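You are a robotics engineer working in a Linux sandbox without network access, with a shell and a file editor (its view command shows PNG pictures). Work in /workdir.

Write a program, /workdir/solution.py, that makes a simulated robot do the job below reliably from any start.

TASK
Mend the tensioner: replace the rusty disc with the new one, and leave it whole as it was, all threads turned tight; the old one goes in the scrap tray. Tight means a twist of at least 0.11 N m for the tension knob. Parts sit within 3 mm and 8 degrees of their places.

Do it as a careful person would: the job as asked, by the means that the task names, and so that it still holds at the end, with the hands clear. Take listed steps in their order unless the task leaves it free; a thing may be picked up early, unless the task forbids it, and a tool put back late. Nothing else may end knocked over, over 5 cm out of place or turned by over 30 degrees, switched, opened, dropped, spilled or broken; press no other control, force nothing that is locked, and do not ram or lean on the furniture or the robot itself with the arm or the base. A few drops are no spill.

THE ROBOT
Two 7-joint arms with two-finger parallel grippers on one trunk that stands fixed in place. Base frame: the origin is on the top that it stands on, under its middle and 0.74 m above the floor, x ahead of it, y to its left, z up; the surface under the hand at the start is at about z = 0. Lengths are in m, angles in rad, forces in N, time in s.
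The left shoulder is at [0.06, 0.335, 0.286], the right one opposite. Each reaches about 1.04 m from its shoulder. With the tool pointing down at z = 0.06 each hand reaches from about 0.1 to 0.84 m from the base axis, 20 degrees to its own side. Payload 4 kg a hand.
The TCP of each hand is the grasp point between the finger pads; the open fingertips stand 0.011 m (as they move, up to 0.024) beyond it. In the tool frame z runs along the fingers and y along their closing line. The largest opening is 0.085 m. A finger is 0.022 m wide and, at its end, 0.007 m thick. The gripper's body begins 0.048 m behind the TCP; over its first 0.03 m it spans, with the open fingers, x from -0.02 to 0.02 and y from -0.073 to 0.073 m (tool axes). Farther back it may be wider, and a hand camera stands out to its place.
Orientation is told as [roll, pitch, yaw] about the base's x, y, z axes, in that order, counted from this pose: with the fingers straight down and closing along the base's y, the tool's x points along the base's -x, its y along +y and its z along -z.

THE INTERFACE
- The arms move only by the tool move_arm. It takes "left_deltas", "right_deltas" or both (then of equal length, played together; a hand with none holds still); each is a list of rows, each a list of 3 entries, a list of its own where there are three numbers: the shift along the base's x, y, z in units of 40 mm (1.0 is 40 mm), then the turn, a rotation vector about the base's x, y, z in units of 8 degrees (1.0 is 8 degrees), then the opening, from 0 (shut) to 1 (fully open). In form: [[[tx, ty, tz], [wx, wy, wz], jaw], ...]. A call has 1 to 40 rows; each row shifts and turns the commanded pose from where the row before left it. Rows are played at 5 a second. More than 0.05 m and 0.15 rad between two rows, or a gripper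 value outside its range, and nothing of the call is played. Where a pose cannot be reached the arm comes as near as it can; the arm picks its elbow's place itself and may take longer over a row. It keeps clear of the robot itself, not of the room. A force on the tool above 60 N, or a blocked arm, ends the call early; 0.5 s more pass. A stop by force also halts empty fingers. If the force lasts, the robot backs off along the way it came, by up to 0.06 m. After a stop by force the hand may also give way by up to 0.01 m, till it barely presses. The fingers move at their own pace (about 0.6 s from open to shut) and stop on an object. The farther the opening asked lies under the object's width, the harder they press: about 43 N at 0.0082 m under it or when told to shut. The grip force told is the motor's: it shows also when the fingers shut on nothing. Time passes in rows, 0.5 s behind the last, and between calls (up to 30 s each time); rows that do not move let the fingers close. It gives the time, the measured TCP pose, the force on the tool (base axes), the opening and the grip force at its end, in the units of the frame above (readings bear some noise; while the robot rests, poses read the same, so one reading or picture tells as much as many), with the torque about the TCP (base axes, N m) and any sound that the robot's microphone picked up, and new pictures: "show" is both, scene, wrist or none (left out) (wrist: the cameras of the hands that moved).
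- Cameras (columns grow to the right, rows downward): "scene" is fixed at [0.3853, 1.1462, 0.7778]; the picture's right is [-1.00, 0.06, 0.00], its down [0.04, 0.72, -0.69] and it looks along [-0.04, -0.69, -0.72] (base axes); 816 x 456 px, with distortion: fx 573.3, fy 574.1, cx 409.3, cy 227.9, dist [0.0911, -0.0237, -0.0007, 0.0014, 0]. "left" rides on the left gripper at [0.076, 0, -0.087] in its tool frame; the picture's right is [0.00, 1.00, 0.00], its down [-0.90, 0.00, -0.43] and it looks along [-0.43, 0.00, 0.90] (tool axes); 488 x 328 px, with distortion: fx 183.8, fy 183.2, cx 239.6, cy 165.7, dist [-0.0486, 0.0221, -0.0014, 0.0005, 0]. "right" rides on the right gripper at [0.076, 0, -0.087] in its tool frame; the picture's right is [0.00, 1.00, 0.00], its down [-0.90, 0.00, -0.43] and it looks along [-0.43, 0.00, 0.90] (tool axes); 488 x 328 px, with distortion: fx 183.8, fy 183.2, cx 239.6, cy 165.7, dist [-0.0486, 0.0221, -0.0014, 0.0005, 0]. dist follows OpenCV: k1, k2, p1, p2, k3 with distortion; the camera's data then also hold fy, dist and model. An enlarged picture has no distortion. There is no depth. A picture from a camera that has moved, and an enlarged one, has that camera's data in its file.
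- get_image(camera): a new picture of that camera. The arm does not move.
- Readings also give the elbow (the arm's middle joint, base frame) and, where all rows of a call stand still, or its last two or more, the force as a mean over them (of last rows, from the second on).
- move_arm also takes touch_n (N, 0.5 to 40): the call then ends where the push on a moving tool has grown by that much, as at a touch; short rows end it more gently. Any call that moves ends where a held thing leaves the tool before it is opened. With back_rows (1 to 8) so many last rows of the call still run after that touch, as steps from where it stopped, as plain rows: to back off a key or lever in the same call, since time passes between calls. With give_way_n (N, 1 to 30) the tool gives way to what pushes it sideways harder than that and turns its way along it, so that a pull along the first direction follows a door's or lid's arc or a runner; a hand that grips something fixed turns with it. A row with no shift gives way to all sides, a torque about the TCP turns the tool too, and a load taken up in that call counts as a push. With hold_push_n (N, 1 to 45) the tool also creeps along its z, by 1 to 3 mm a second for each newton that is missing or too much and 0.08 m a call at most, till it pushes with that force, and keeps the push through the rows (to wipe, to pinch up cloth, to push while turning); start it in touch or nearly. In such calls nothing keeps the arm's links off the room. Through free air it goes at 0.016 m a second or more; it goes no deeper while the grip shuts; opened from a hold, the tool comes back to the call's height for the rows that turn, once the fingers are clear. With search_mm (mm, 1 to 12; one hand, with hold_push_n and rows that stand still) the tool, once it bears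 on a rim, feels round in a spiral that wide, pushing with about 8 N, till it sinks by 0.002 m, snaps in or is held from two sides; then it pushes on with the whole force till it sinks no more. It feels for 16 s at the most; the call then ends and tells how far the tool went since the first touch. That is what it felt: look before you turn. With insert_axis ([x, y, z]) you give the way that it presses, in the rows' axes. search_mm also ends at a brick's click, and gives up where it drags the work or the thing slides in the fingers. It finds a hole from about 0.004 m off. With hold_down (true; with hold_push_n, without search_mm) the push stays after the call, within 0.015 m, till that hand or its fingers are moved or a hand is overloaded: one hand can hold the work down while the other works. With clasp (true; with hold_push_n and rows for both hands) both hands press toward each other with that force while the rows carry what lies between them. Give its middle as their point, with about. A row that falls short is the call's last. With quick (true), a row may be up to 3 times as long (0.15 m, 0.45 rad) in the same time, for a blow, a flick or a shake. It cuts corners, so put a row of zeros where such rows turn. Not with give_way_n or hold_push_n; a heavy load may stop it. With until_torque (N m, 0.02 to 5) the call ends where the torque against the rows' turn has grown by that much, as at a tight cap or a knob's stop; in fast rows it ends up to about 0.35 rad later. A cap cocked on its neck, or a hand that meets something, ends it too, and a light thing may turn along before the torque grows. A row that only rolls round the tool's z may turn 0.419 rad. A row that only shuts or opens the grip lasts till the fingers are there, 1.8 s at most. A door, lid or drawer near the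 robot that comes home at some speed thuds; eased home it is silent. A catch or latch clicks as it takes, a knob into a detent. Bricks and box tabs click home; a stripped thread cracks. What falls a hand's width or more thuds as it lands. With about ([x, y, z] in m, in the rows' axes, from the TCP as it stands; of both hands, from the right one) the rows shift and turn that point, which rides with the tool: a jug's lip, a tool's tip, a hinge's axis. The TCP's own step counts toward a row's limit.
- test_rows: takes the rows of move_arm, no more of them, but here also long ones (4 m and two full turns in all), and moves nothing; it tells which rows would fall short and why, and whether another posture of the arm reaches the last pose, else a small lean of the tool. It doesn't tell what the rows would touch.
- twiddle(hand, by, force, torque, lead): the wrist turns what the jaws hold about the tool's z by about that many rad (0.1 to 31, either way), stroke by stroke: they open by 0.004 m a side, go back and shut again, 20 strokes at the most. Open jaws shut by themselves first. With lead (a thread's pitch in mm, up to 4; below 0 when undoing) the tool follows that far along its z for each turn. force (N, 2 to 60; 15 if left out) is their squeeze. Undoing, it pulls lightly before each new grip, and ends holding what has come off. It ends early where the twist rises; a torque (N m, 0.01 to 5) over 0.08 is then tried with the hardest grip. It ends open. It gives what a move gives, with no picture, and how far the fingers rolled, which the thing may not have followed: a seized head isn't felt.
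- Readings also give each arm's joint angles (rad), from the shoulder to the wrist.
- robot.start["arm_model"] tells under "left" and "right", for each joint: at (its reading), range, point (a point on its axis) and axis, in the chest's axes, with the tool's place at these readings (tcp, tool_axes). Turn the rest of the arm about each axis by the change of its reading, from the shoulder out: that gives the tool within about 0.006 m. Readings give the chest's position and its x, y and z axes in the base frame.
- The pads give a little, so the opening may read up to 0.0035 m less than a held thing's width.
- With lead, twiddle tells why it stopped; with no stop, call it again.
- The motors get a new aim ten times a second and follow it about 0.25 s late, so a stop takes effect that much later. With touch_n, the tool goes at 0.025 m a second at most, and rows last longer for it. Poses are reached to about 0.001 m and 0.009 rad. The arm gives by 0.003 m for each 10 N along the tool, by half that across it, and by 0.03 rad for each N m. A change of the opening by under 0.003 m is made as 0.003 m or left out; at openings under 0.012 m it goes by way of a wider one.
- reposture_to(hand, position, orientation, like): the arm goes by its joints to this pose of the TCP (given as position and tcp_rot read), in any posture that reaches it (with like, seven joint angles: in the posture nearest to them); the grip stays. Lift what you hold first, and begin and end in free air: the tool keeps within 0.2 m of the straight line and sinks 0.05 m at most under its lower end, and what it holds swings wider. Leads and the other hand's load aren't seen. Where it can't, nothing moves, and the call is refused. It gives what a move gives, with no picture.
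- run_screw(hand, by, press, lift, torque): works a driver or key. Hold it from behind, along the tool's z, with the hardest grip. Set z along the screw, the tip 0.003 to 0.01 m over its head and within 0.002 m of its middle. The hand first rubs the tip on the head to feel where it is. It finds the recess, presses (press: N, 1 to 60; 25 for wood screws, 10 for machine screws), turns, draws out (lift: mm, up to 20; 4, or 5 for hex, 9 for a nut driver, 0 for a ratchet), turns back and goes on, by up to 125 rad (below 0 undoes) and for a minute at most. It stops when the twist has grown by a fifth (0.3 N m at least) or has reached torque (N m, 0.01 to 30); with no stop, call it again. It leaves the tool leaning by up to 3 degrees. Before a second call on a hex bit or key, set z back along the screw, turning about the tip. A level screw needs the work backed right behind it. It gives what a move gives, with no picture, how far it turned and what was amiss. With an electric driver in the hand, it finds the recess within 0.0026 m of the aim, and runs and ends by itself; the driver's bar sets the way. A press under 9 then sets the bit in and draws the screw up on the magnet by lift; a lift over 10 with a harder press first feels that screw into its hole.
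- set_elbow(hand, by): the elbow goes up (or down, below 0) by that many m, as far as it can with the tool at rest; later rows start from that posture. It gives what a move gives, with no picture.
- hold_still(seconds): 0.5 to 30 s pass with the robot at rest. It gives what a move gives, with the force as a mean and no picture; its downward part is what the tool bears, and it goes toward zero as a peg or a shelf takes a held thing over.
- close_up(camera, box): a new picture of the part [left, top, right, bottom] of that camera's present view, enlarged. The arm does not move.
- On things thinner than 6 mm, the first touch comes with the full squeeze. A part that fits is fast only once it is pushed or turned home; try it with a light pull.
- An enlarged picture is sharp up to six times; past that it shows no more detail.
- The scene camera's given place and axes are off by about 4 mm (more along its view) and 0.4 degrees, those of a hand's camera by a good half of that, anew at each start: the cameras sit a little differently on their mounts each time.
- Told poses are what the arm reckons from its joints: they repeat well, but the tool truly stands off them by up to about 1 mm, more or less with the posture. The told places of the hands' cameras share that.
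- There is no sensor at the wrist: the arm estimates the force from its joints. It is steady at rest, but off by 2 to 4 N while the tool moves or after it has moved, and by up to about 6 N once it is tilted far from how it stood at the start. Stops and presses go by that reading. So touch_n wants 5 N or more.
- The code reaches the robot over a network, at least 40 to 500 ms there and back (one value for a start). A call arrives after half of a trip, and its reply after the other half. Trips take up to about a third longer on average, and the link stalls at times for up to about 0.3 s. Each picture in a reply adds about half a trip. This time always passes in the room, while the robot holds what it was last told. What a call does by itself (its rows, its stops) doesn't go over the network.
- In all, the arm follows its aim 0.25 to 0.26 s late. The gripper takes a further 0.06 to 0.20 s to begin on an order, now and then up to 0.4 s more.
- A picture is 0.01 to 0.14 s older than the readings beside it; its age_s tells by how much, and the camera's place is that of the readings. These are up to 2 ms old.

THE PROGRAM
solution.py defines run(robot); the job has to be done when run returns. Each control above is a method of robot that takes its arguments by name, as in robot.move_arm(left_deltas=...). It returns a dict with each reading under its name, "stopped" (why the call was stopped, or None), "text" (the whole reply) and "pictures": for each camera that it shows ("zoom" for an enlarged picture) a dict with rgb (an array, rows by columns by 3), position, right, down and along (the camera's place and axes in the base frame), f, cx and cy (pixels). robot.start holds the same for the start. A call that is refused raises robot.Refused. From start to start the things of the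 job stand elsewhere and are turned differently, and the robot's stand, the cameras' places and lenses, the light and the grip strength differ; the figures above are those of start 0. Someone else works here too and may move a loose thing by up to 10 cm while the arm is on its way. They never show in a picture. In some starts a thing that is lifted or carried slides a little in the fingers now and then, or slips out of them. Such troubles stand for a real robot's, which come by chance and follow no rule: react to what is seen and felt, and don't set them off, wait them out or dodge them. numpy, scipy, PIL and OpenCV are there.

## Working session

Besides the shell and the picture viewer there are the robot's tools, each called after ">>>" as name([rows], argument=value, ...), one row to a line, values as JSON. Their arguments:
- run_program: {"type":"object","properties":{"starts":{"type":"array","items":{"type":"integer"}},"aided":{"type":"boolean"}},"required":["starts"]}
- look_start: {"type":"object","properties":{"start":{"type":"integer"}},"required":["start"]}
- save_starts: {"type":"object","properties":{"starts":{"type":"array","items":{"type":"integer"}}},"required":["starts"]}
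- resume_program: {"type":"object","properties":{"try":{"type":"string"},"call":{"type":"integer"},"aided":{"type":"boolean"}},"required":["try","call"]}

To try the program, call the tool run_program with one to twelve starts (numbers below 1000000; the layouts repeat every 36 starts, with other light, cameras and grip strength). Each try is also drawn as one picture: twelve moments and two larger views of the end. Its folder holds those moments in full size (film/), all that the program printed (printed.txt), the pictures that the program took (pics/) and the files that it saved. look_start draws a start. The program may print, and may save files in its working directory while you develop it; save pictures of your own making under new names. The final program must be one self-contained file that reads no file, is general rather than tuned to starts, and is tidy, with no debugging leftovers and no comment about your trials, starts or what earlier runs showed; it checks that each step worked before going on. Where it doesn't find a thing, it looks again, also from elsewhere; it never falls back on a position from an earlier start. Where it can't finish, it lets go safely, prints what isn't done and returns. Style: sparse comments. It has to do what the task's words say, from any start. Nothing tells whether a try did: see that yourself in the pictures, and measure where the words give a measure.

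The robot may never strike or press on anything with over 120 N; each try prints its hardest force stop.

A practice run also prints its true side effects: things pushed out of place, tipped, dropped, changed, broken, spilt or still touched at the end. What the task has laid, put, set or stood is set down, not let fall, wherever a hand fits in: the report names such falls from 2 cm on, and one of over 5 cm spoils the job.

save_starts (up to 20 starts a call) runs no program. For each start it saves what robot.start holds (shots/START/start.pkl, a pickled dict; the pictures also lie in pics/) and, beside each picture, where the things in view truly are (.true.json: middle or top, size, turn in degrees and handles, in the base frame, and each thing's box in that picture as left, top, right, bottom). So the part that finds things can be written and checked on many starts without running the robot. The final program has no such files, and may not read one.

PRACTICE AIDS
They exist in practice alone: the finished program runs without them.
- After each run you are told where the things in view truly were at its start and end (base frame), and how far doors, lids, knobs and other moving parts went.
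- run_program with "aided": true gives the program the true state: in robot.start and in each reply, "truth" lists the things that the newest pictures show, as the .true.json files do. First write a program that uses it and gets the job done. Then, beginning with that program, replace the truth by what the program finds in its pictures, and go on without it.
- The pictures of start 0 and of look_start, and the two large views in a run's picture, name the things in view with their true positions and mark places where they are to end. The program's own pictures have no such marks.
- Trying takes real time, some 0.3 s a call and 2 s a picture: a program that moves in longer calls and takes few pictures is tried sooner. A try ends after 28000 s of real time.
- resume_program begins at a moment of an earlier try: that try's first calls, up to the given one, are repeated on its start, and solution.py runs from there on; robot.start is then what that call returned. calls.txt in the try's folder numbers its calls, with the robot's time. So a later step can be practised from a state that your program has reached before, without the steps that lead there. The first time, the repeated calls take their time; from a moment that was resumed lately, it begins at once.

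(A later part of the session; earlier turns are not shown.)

View /workdir/runs/031_start37/film.png

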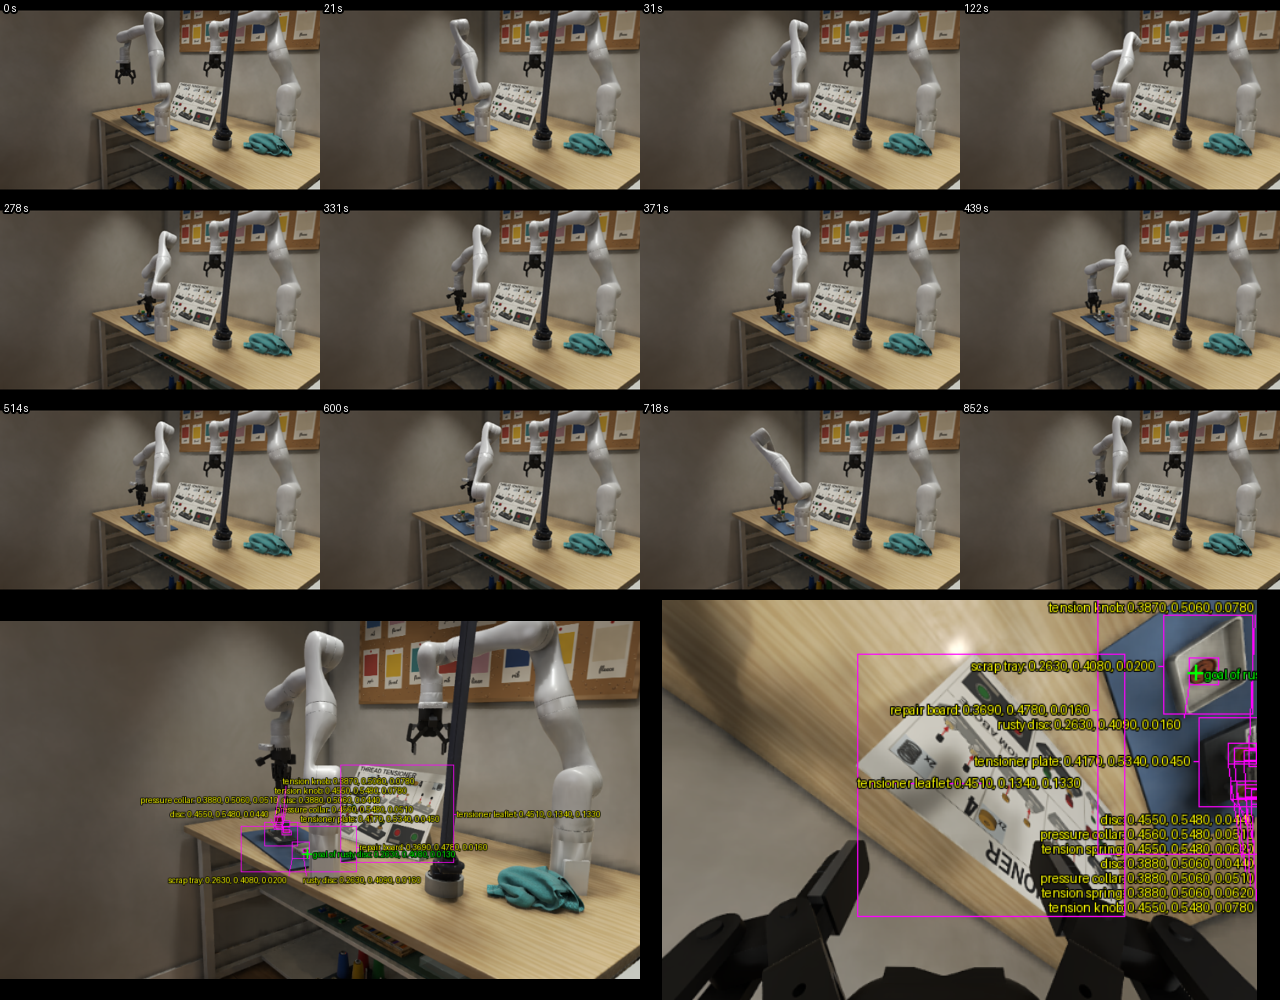

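```bash
cd /workdir; cmp solution.py /tmp/sol_031.py && echo same; ls runs | tail -15; for s in 32 33 40 43; do echo == $s; cat runs/031_start$s/printed.txt; ls runs/031_start$s/pics | grep zoom.png | tr '\n' ' '; echo; done
```

```text
same
028_start4
028_start6
029_start2
030_start10
031_start32
031_start33
031_start35
031_start36
031_start37
031_start38
031_start40
031_start41
031_start42
031_start43
031_start44
== 32
tightening the knob: it does not go onto the post
Done: the new disc is in, the knob is tight and the rusty disc is in the tray.
007_zoom.png 010_zoom.png 014_zoom.png 018_zoom.png 021_zoom.png 025_zoom.png 028_zoom.png 032_zoom.png 045_zoom.png 056_zoom.png 060_zoom.png 066_zoom.png 070_zoom.png 081_zoom.png 086_zoom.png 091_zoom.png 095_zoom.png 106_zoom.png 110_zoom.png 116_zoom.png 120_zoom.png 131_zoom.png 134_zoom.png 137_zoom.png 140_zoom.png 145_zoom.png 150_zoom.png 155_zoom.png 167_zoom.png 170_zoom.png 173_zoom.png 176_zoom.png 181_zoom.png 186_zoom.png 191_zoom.png 203_zoom.png 206_zoom.png 209_zoom.png 212_zoom.png 216_zoom.png 222_zoom.png 227_zoom.png 238_zoom.png 241_zoom.png 245_zoom.png 248_zoom.png 251_zoom.png 255_zoom.png 260_zoom.png 265_zoom.png 275_zoom.png 283_zoom.png 293_zoom.png 303_zoom.png 306_zoom.png 309_zoom.png 312_zoom.png 317_zoom.png 322_zoom.png 327_zoom.png 338_zoom.png 351_zoom.png 
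== 33
putting on the new disc: it slipped out of the fingers
Done: the new disc is in, the knob is tight and the rusty disc is in the tray.
007_zoom.png 010_zoom.png 014_zoom.png 018_zoom.png 021_zoom.png 025_zoom.png 028_zoom.png 032_zoom.png 044_zoom.png 055_zoom.png 059_zoom.png 065_zoom.png 069_zoom.png 080_zoom.png 084_zoom.png 090_zoom.png 094_zoom.png 105_zoom.png 109_zoom.png 114_zoom.png 119_zoom.png 130_zoom.png 133_zoom.png 136_zoom.png 139_zoom.png 143_zoom.png 149_zoom.png 156_zoom.png 159_zoom.png 162_zoom.png 166_zoom.png 169_zoom.png 172_zoom.png 176_zoom.png 182_zoom.png 187_zoom.png 199_zoom.png 202_zoom.png 205_zoom.png 208_zoom.png 212_zoom.png 217_zoom.png 223_zoom.png 233_zoom.png 236_zoom.png 239_zoom.png 243_zoom.png 247_zoom.png 252_zoom.png 257_zoom.png 269_zoom.png 272_zoom.png 275_zoom.png 278_zoom.png 281_zoom.png 285_zoom.png 291_zoom.png 296_zoom.png 307_zoom.png 320_zoom.png 
== 40
Done: the new disc is in, the knob is tight and the rusty disc is in the tray.
007_zoom.png 011_zoom.png 014_zoom.png 019_zoom.png 022_zoom.png 026_zoom.png 030_zoom.png 033_zoom.png 046_zoom.png 057_zoom.png 062_zoom.png 067_zoom.png 071_zoom.png 083_zoom.png 087_zoom.png 092_zoom.png 097_zoom.png 108_zoom.png 112_zoom.png 117_zoom.png 122_zoom.png 133_zoom.png 136_zoom.png 139_zoom.png 142_zoom.png 147_zoom.png 152_zoom.png 157_zoom.png 168_zoom.png 171_zoom.png 174_zoom.png 177_zoom.png 182_zoom.png 187_zoom.png 192_zoom.png 204_zoom.png 207_zoom.png 210_zoom.png 213_zoom.png 218_zoom.png 223_zoom.png 228_zoom.png 240_zoom.png 243_zoom.png 246_zoom.png 249_zoom.png 252_zoom.png 256_zoom.png 262_zoom.png 267_zoom.png 278_zoom.png 293_zoom.png 
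== 43
putting on the new disc: it slipped out of the fingers
putting on the collar: it is no longer seen there
Done: the new disc is in, the knob is tight and the rusty disc is in the tray.
007_zoom.png 011_zoom.png 014_zoom.png 018_zoom.png 022_zoom.png 026_zoom.png 029_zoom.png 033_zoom.png 047_zoom.png 058_zoom.png 062_zoom.png 068_zoom.png 072_zoom.png 083_zoom.png 088_zoom.png 093_zoom.png 097_zoom.png 108_zoom.png 113_zoom.png 118_zoom.png 122_zoom.png 133_zoom.png 136_zoom.png 140_zoom.png 143_zoom.png 147_zoom.png 152_zoom.png 159_zoom.png 162_zoom.png 165_zoom.png 169_zoom.png 175_zoom.png 180_zoom.png 191_zoom.png 194_zoom.png 197_zoom.png 200_zoom.png 204_zoom.png 209_zoom.png 212_zoom.png 215_zoom.png 218_zoom.png 221_zoom.png 224_zoom.png 229_zoom.png 234_zoom.png 239_zoom.png 251_zoom.png 254_zoom.png 257_zoom.png 260_zoom.png 264_zoom.png 270_zoom.png 275_zoom.png 286_zoom.png 289_zoom.png 293_zoom.png 296_zoom.png 299_zoom.png 303_zoom.png 308_zoom.png 313_zoom.png 325_zoom.png 338_zoom.png 
```

```bash
cd /workdir; cat > /tmp/mont.py <<'E'
import sys,glob
from PIL import Image, ImageDraw
s=sys.argv[1]; lo=int(sys.argv[2])
fs=[f for f in sorted(glob.glob(f'runs/031_start{s}/pics/*_zoom.png')) if int(f.split('/')[-1][:3])>=lo]
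W=220;n=8
rows=(len(fs)+n-1)//n
M=Image.new('RGB',(W*n,W*rows))
for i,f in enumerate(fs):
    im=Image.open(f).convert('RGB'); im.thumbnail((W,W))
    ImageDraw.Draw(im).text((3,3),f.split('/')[-1][:3],fill=(255,255,0))
    M.paste(im,((i%n)*W,(i//n)*W))
M.save(f'/tmp/m{s}.png'); print(M.size,len(fs))
E
python3 /tmp/mont.py 33 128; python3 /tmp/mont.py 43 128
```

```text
(1760, 1100) 39
(1760, 1320) 43
```

View /tmp/m33.png

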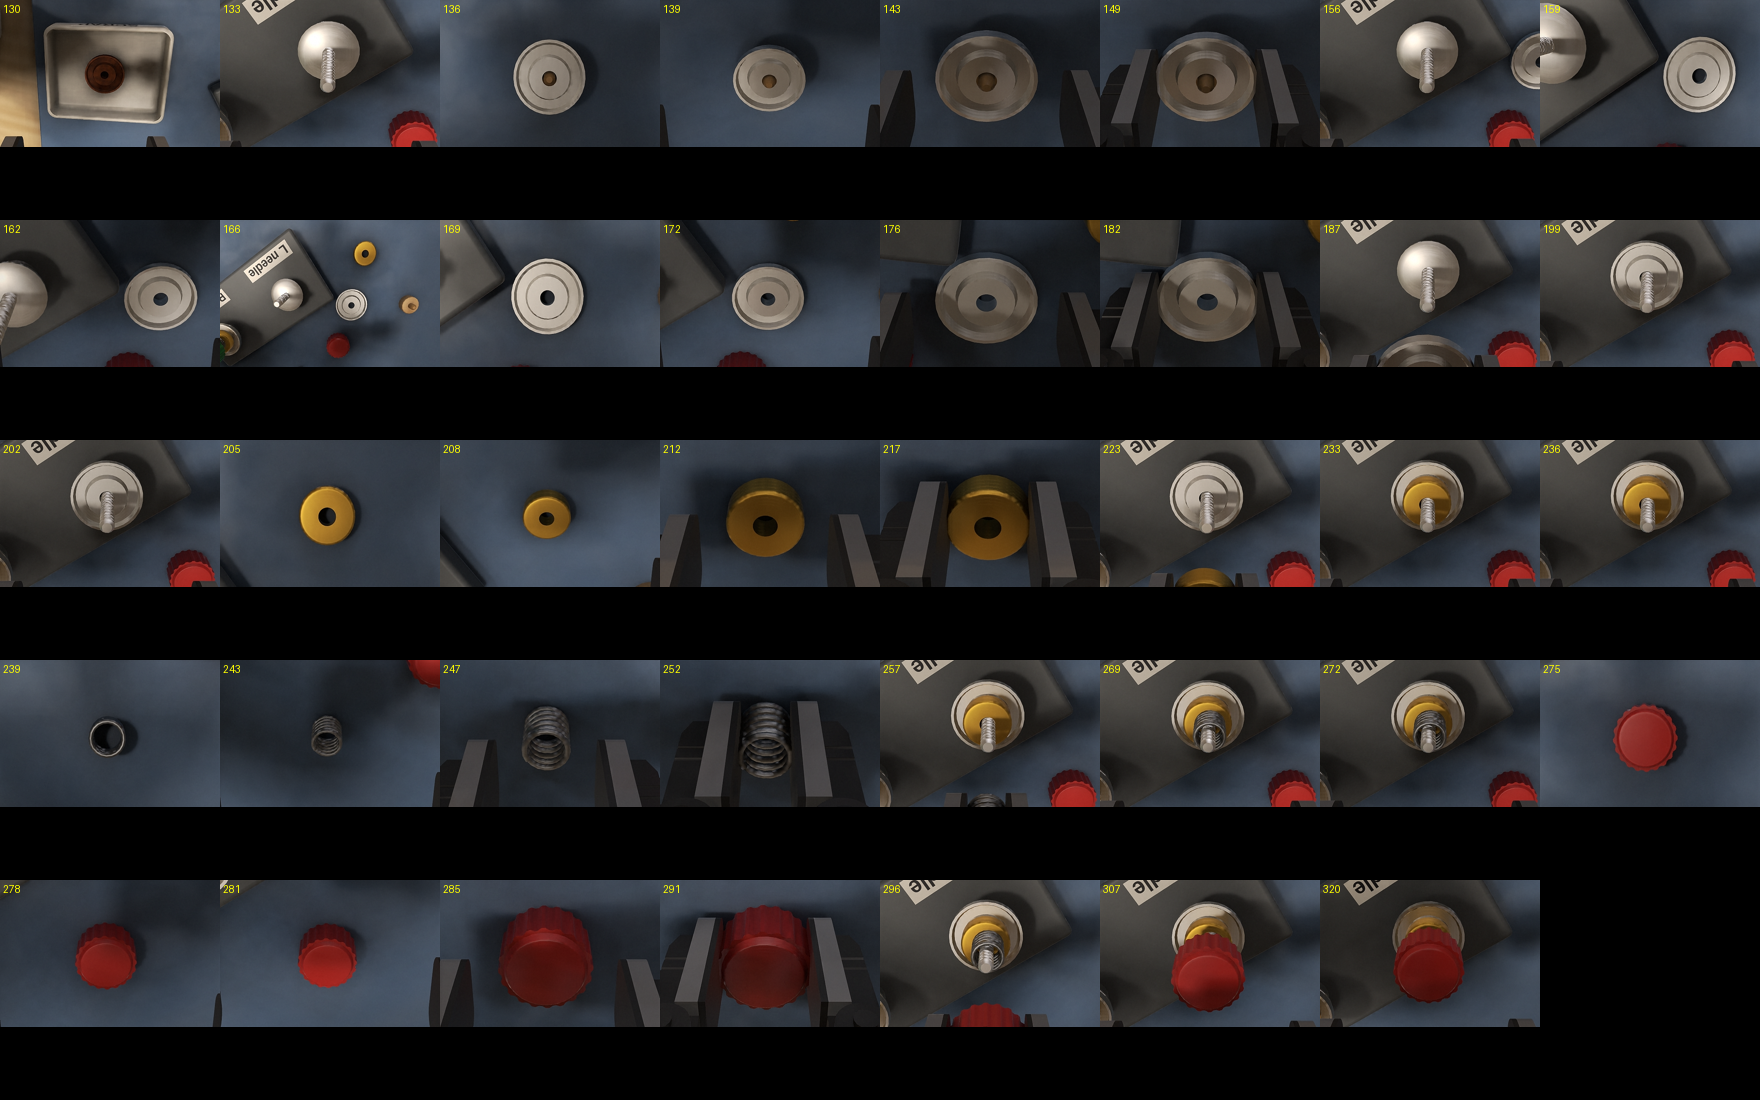

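View /tmp/m43.png

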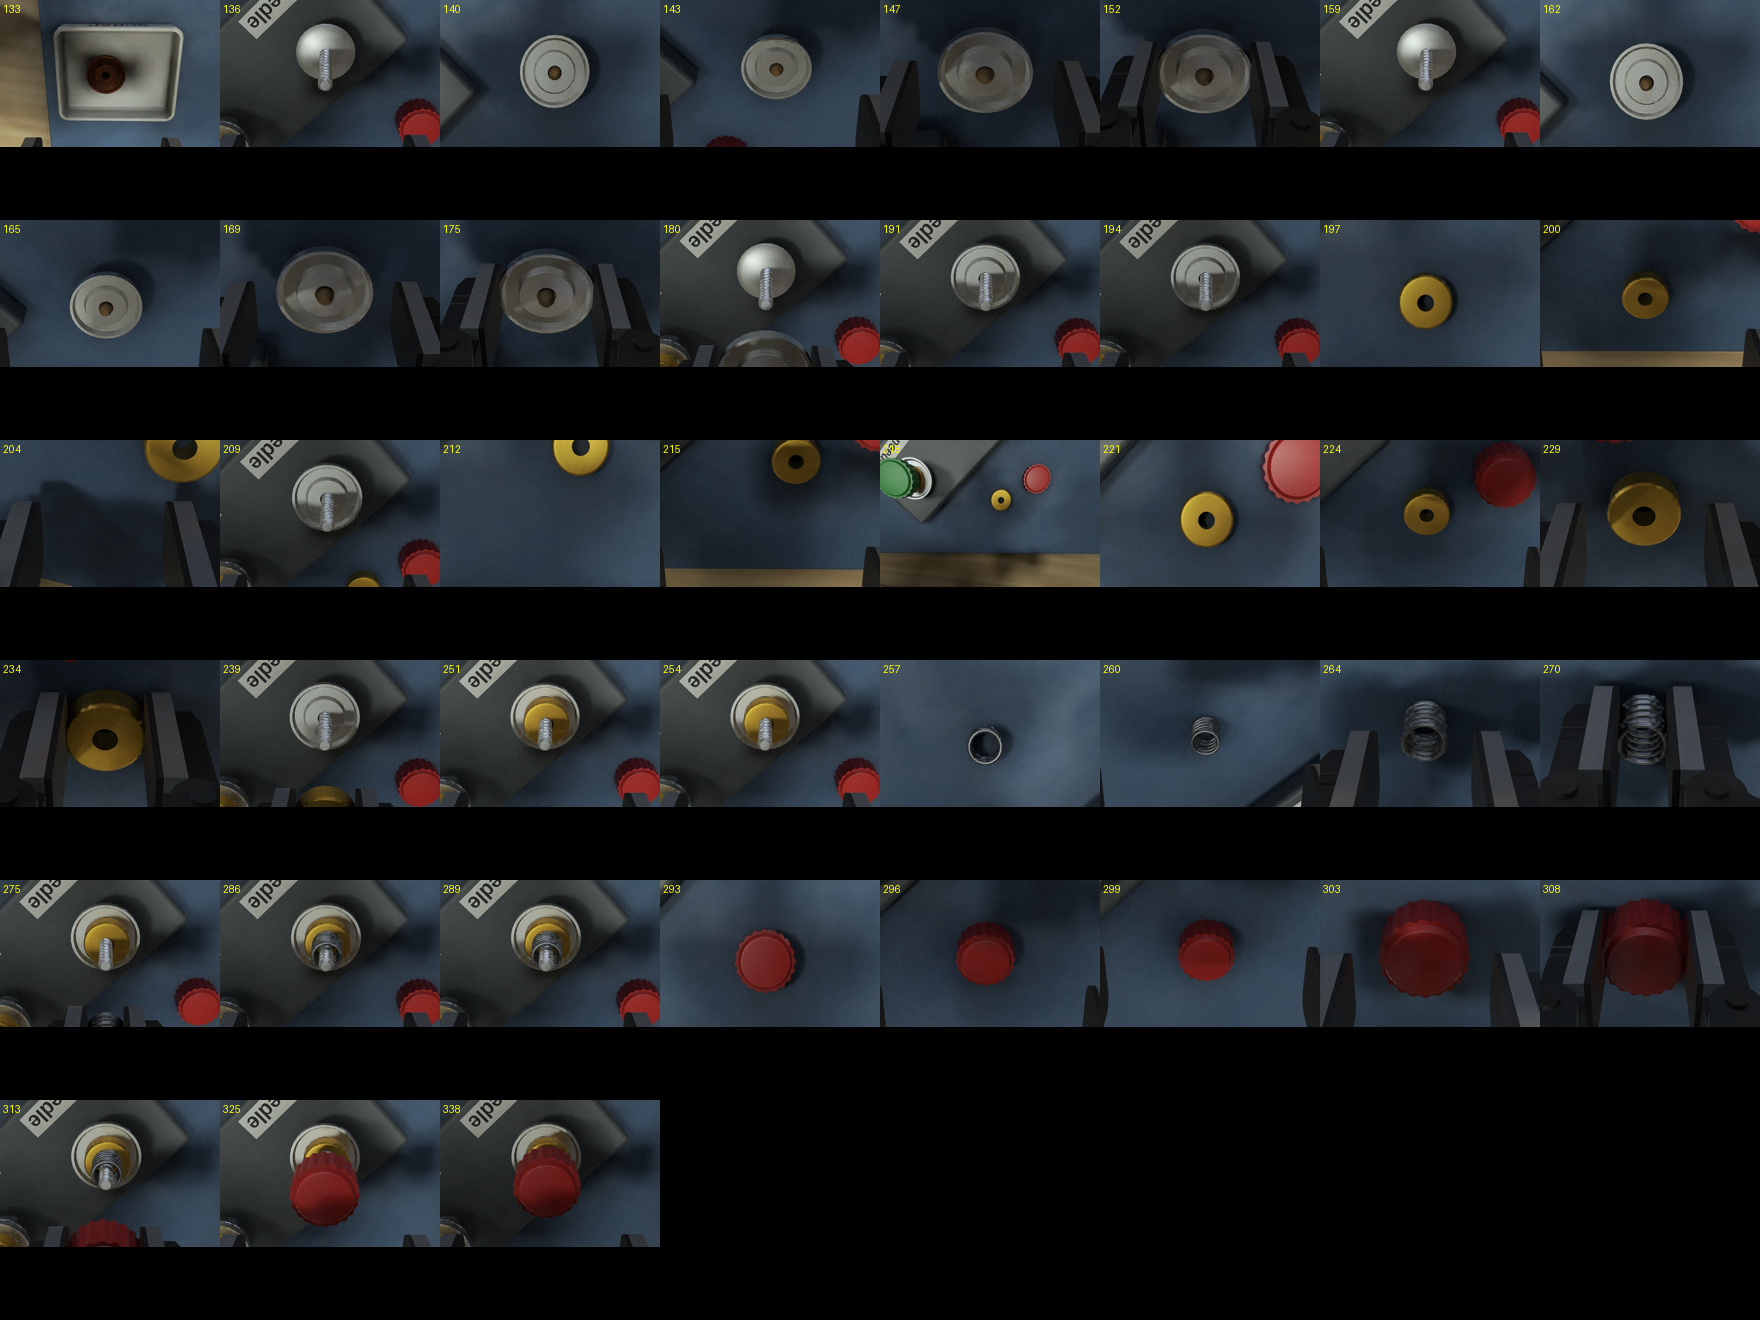

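```bash
cd /workdir; python3 /tmp/mont.py 32 235; python3 /tmp/mont.py 40 200; for s in 37 42; do cat runs/031_start$s/printed.txt; done; python3 /tmp/mont.py 37 200; python3 /tmp/mont.py 42 200
python3 - <<'E'
from PIL import Image
for a,b,o in (('32','40','a'),('37','42','b')):
    A=Image.open(f'/tmp/m{a}.png');B=Image.open(f'/tmp/m{b}.png')
    M=Image.new('RGB',(A.width,A.height+B.height));M.paste(A,(0,0));M.paste(B,(0,A.height));M.save(f'/tmp/mm{o}.png');print(M.size)
E
```

```text
(1760, 660) 20
(1760, 660) 17
tightening the knob: it is no longer seen there
Done: the new disc is in, the knob is tight and the rusty disc is in the tray.
tightening the knob: it is no longer seen there
Done: the new disc is in, the knob is tight and the rusty disc is in the tray.
(1760, 880) 25
(1760, 880) 25
(1760, 1320)
(1760, 1760)
```

View /tmp/mma.png

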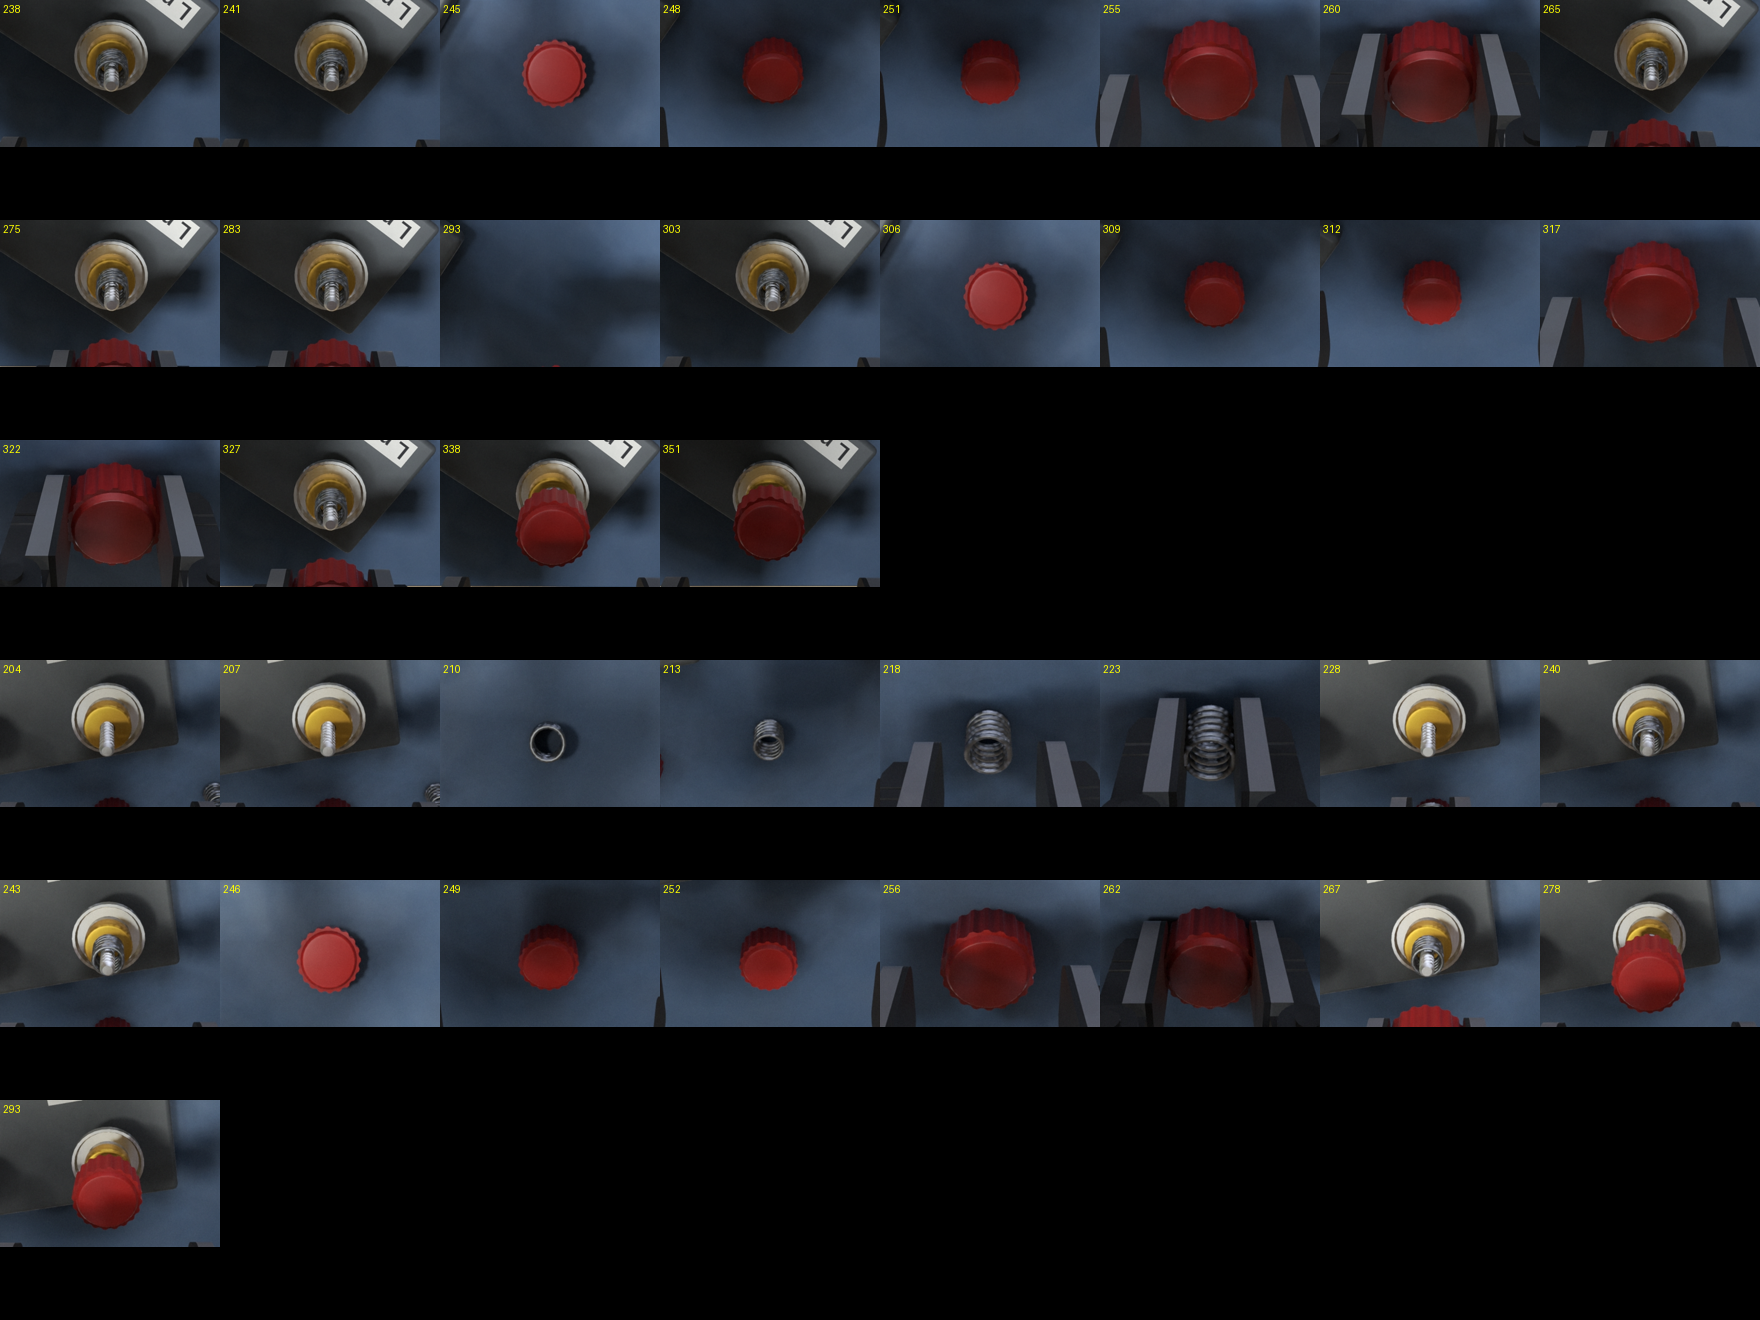

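View /tmp/mmb.png

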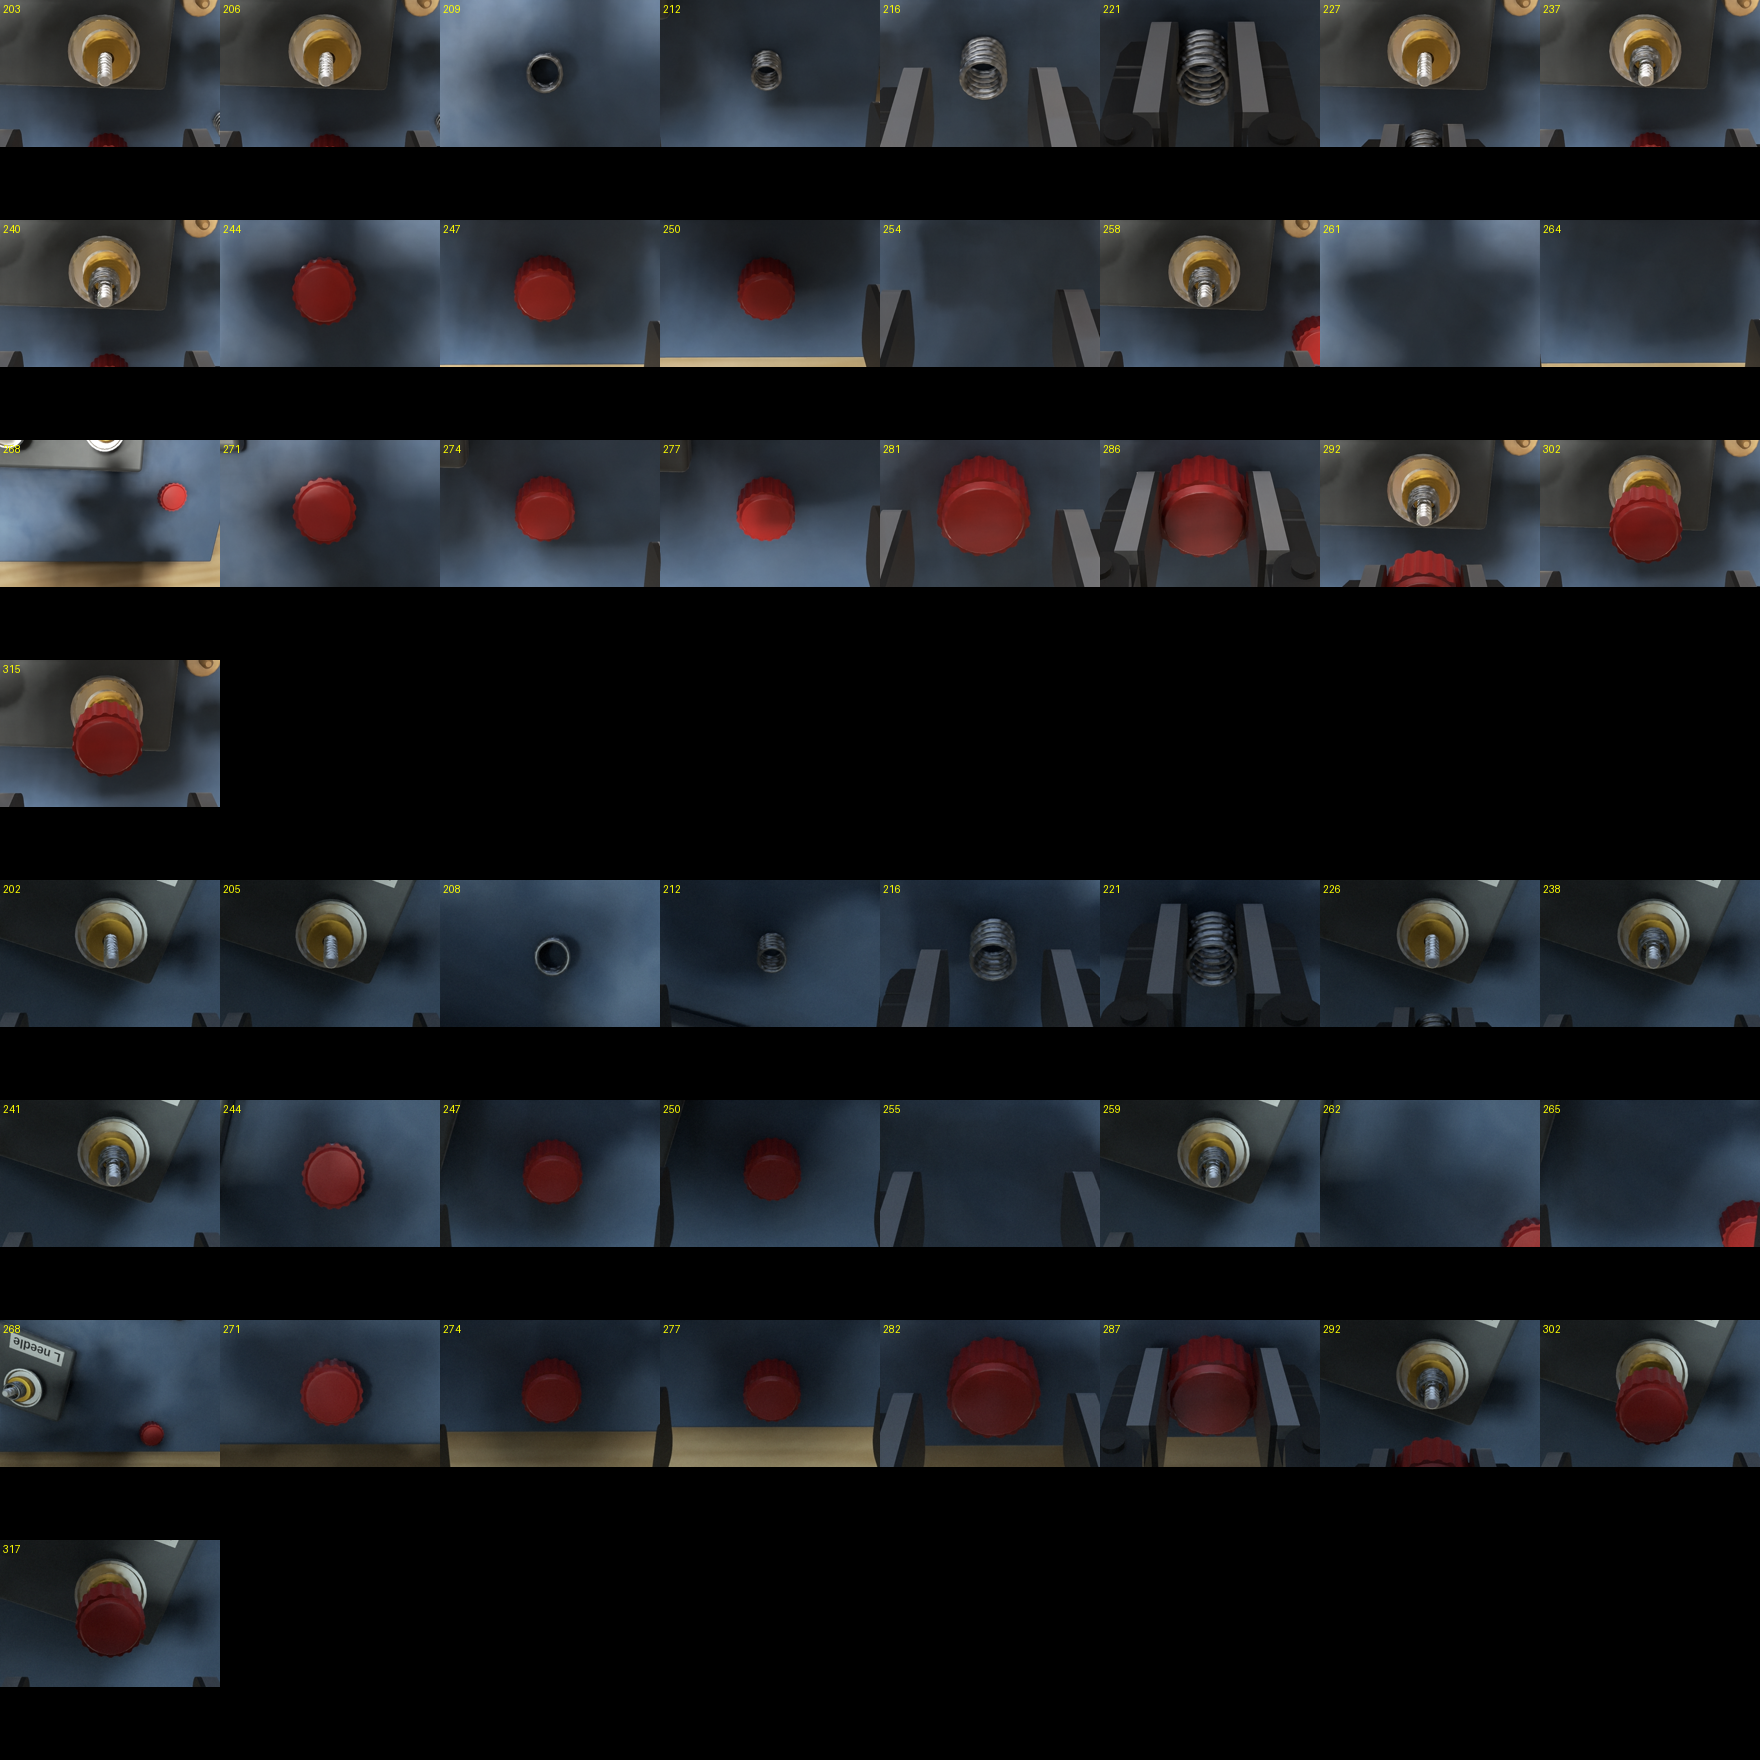

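```bash
cd /workdir; ls runs/031_start32; tail -16 runs/031_start32/calls.txt | cut -c1-260; grep -n "twiddle\|until_torque\|TIGHT" solution.py; sed -n '/def tighten/,/^    def [a-z_]*(self.*NEVER/p' solution.py | head -80
```

```text
calls.txt
film
film.png
pics
printed.txt
solution.py
309 620.6 s move_arm
310 621.6 s move_arm
311 622.9 s move_arm
312 624.0 s hold_still
313 624.0 s close_up
314 625.0 s move_arm
315 627.2 s move_arm
316 694.8 s twiddle
317 754.7 s twiddle
318 805.9 s twiddle
319 817.3 s twiddle
320 818.5 s move_arm
321 822.7 s move_arm
322 823.8 s hold_still
323 823.9 s close_up
324 825.6 s move_arm
727:    def twiddle(self, **options):
729:        self.reply = self.robot.twiddle(hand="left", **options)
761:THREAD_PITCH, THREAD_LENGTH, TIGHT_TORQUE = 1.0, 0.006, 0.28
1297:            stop, rolled = self.hand.twiddle(by=31 * way, lead=THREAD_PITCH * way, **options)
1313:        for stop, rolled in self.turn_knob(pose, 1, force=25, torque=TIGHT_TORQUE):
    def tighten(self):
        self.screw_down(self.put_on(self.knob))
        pose = self.on_post(self.knob)
        if pose is None:
            raise Trouble("it is not in its place")
        if pose.centre[2] > seat(self.knob, self.post)[2] + 3 * MM:
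            self.unscrew(pose)
            self.park()
            raise Trouble("it jammed before it was down")

    def steps(self):
        return [("finding the parts", self.prepare),
                ("taking off the knob", lambda: self.lay_aside(self.knob)),
                ("taking off the spring", lambda: self.lay_aside(SPRING)),
                ("taking off the collar", lambda: self.lay_aside(COLLAR)),
                ("scrapping the rusty disc", self.scrap),
                ("putting on the new disc", lambda: self.put_on(NEW_DISC)),
                ("putting on the collar", lambda: self.put_on(COLLAR)),
                ("putting on the spring", lambda: self.put_on(SPRING)),
                ("tightening the knob", self.tighten)]

    def attempt(self, name, step, tries=8):
        for _ in range(tries):
            try:
                return step()
            except (Trouble, self.robot.Refused) as trouble:
                print(f"{name}: {trouble}")
        raise GiveUp(f"{name} failed {tries} times")

    def withdraw(self):
        """Sets down what is still held and lifts the hand clear."""
        for action in (self.park, self.let_go):
            with suppress(Trouble, GiveUp, self.robot.Refused):
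                if self.held:
                    action()
        with suppress(self.robot.Refused):
            self.rise(0.2)


def run(robot):
    job = Job(robot)
    steps = job.steps()
    try:
        job.attempt("finding the board", job.find_the_board)
        while steps:
            job.attempt(*steps[0])
            steps.pop(0)
        print("Done: the new disc is in, the knob is tight and the rusty disc is in the tray.")
    except GiveUp as reason:
        print(f"Stopped, as {reason}. Not done: {', '.join(name for name, _ in steps)}.")
    job.withdraw()
```

```bash
cd /workdir; sed -n 725,737p solution.py; sed -n 1290,1330p solution.py; cmp solution.py runs/031_start44/solution.py && echo "identical to the tried version"; grep -rhi "N m\|twist" runs/*/printed.txt | sort | uniq -c | sort -rn | head -12 | cut -c1-330
```

```text
        return reached and not self.reply["stopped"]

    def twiddle(self, **options):
        """Turns the knob between the jaws; returns why it stopped and how far it rolled."""
        self.reply = self.robot.twiddle(hand="left", **options)
        self.aim, self.aim_axes = self.position, self.axes
        self.opening = min(self.width, FULL_OPENING)
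        return self.reply["stopped"] or "", abs(self.reply.get("fingers rolled", 0.0))

    def settle(self):
        self.reply = self.robot.hold_still(seconds=0.5)

    def picture(self):
            raise Trouble("the fingers did not get down around the knob")

    def turn_knob(self, pose, way, **options):
        """Turns the knob on and on, keeping the hand level with it; yields each stop and roll."""
        self.go_around_knob(pose)
        z, lowest = pose.centre[2], seat(self.knob, self.post)[2]
        for _ in range(6):
            stop, rolled = self.hand.twiddle(by=31 * way, lead=THREAD_PITCH * way, **options)
            z = np.clip(z - way * rolled / (2 * np.pi) * THREAD_PITCH * MM, lowest, lowest + THREAD_LENGTH)
            yield stop, rolled
            if abs(self.hand.position[2] - self.knob_grip_height(z)) > 2 * MM:
                self.go(at(self.hand.aim, self.knob_grip_height(z)), step=0.003, touch_n=8)

    def unscrew(self, pose):
        if not any("come off" in stop for stop, _ in self.turn_knob(pose, -1, force=40)):
            raise Trouble("the knob does not come off")
        self.hand.opening = self.knob.width - SQUEEZE
        self.take_hold(self.knob, Pose(self.hand.position - self.knob_grip_height(0) * UP, UP), self.knob.width)
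        self.lift_off_post()

    def screw_down(self, pose):
        """The knob counts as tight once a second try at the full torque no longer moves it."""
        was_firm = False
        for stop, rolled in self.turn_knob(pose, 1, force=25, torque=TIGHT_TORQUE):
            if was_firm and "torque" in stop and rolled < 0.3:
                return
            was_firm = "torque" in stop
        raise Trouble("the knob does not get tight")

    # The steps

    def prepare(self):
        self.survey()
        self.calibrate()

    def take_off(self, shape):
        """Leaves the part in the hand, unless it has fallen off the post already."""
        if not self.held:
            pose = self.on_post(shape)
            if pose is None:
                self.locate(shape)
identical to the tried version
      7    > stopped: the twist at the wrist rose to the torque asked for
      1 twiddle t 764.9 p [0.5611, 0.5774, 0.1025] r [-0.005, 0.005, 2.824] F [-0.9, -2.4, -0.4] T [0.31, -0.09, -0.19] w 0.0388 gf 0.1 j7 0.728 stop the twist at the wrist rose to the torque asked for
      1 twiddle t 751.7 p [0.5608, 0.5773, 0.1025] r [-0.005, 0.005, 2.941] F [-1.2, -0.1, 0.1] T [0.14, -0.31, -0.25] w 0.0388 gf 0.2 j7 0.63 stop the twist at the wrist rose to the torque asked for
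      1 twiddle t 738.6 p [0.5601, 0.5776, 0.1026] r [-0.005, 0.005, 3.002] F [-1.1, -2.2, 0.4] T [0.43, -0.14, -0.14] w 0.0388 gf 0.1 j7 0.579 stop the twist at the wrist rose to the torque asked for
      1 twiddle t 725.6 p [0.5599, 0.5776, 0.1025] r [-0.005, 0.005, 3.03] F [-2.6, -0.2, 2.0] T [0.13, -0.37, -0.13] w 0.0388 gf 0.2 j7 0.555 stop the twist at the wrist rose to the torque asked for
      1 twiddle t 712.6 p [0.5598, 0.5777, 0.1025] r [-0.007, 0.005, 3.049] F [-1.4, -0.9, -0.2] T [0.13, -0.31, -0.09] w 0.04 gf 0.1 j7 0.538 stop the twist at the wrist rose to the torque asked for
      1 twiddle t 699.4 p [0.56, 0.5775, 0.1024] r [-0.01, 0.005, -3.095] F [-1.0, 0.0, 0.7] T [0.05, -0.22, -0.14] w 0.0404 gf 0.0 j7 0.419 stop the twist at the wrist rose to the torque asked for
      1 twiddle [  1.   -1.3 102.3] [-0.012, 0.004, -3.089] [-1.0, 0.6, 2.8] [-0.07, 0.04, -0.17] 0.0384 the twist at the wrist rose to the torqu
```

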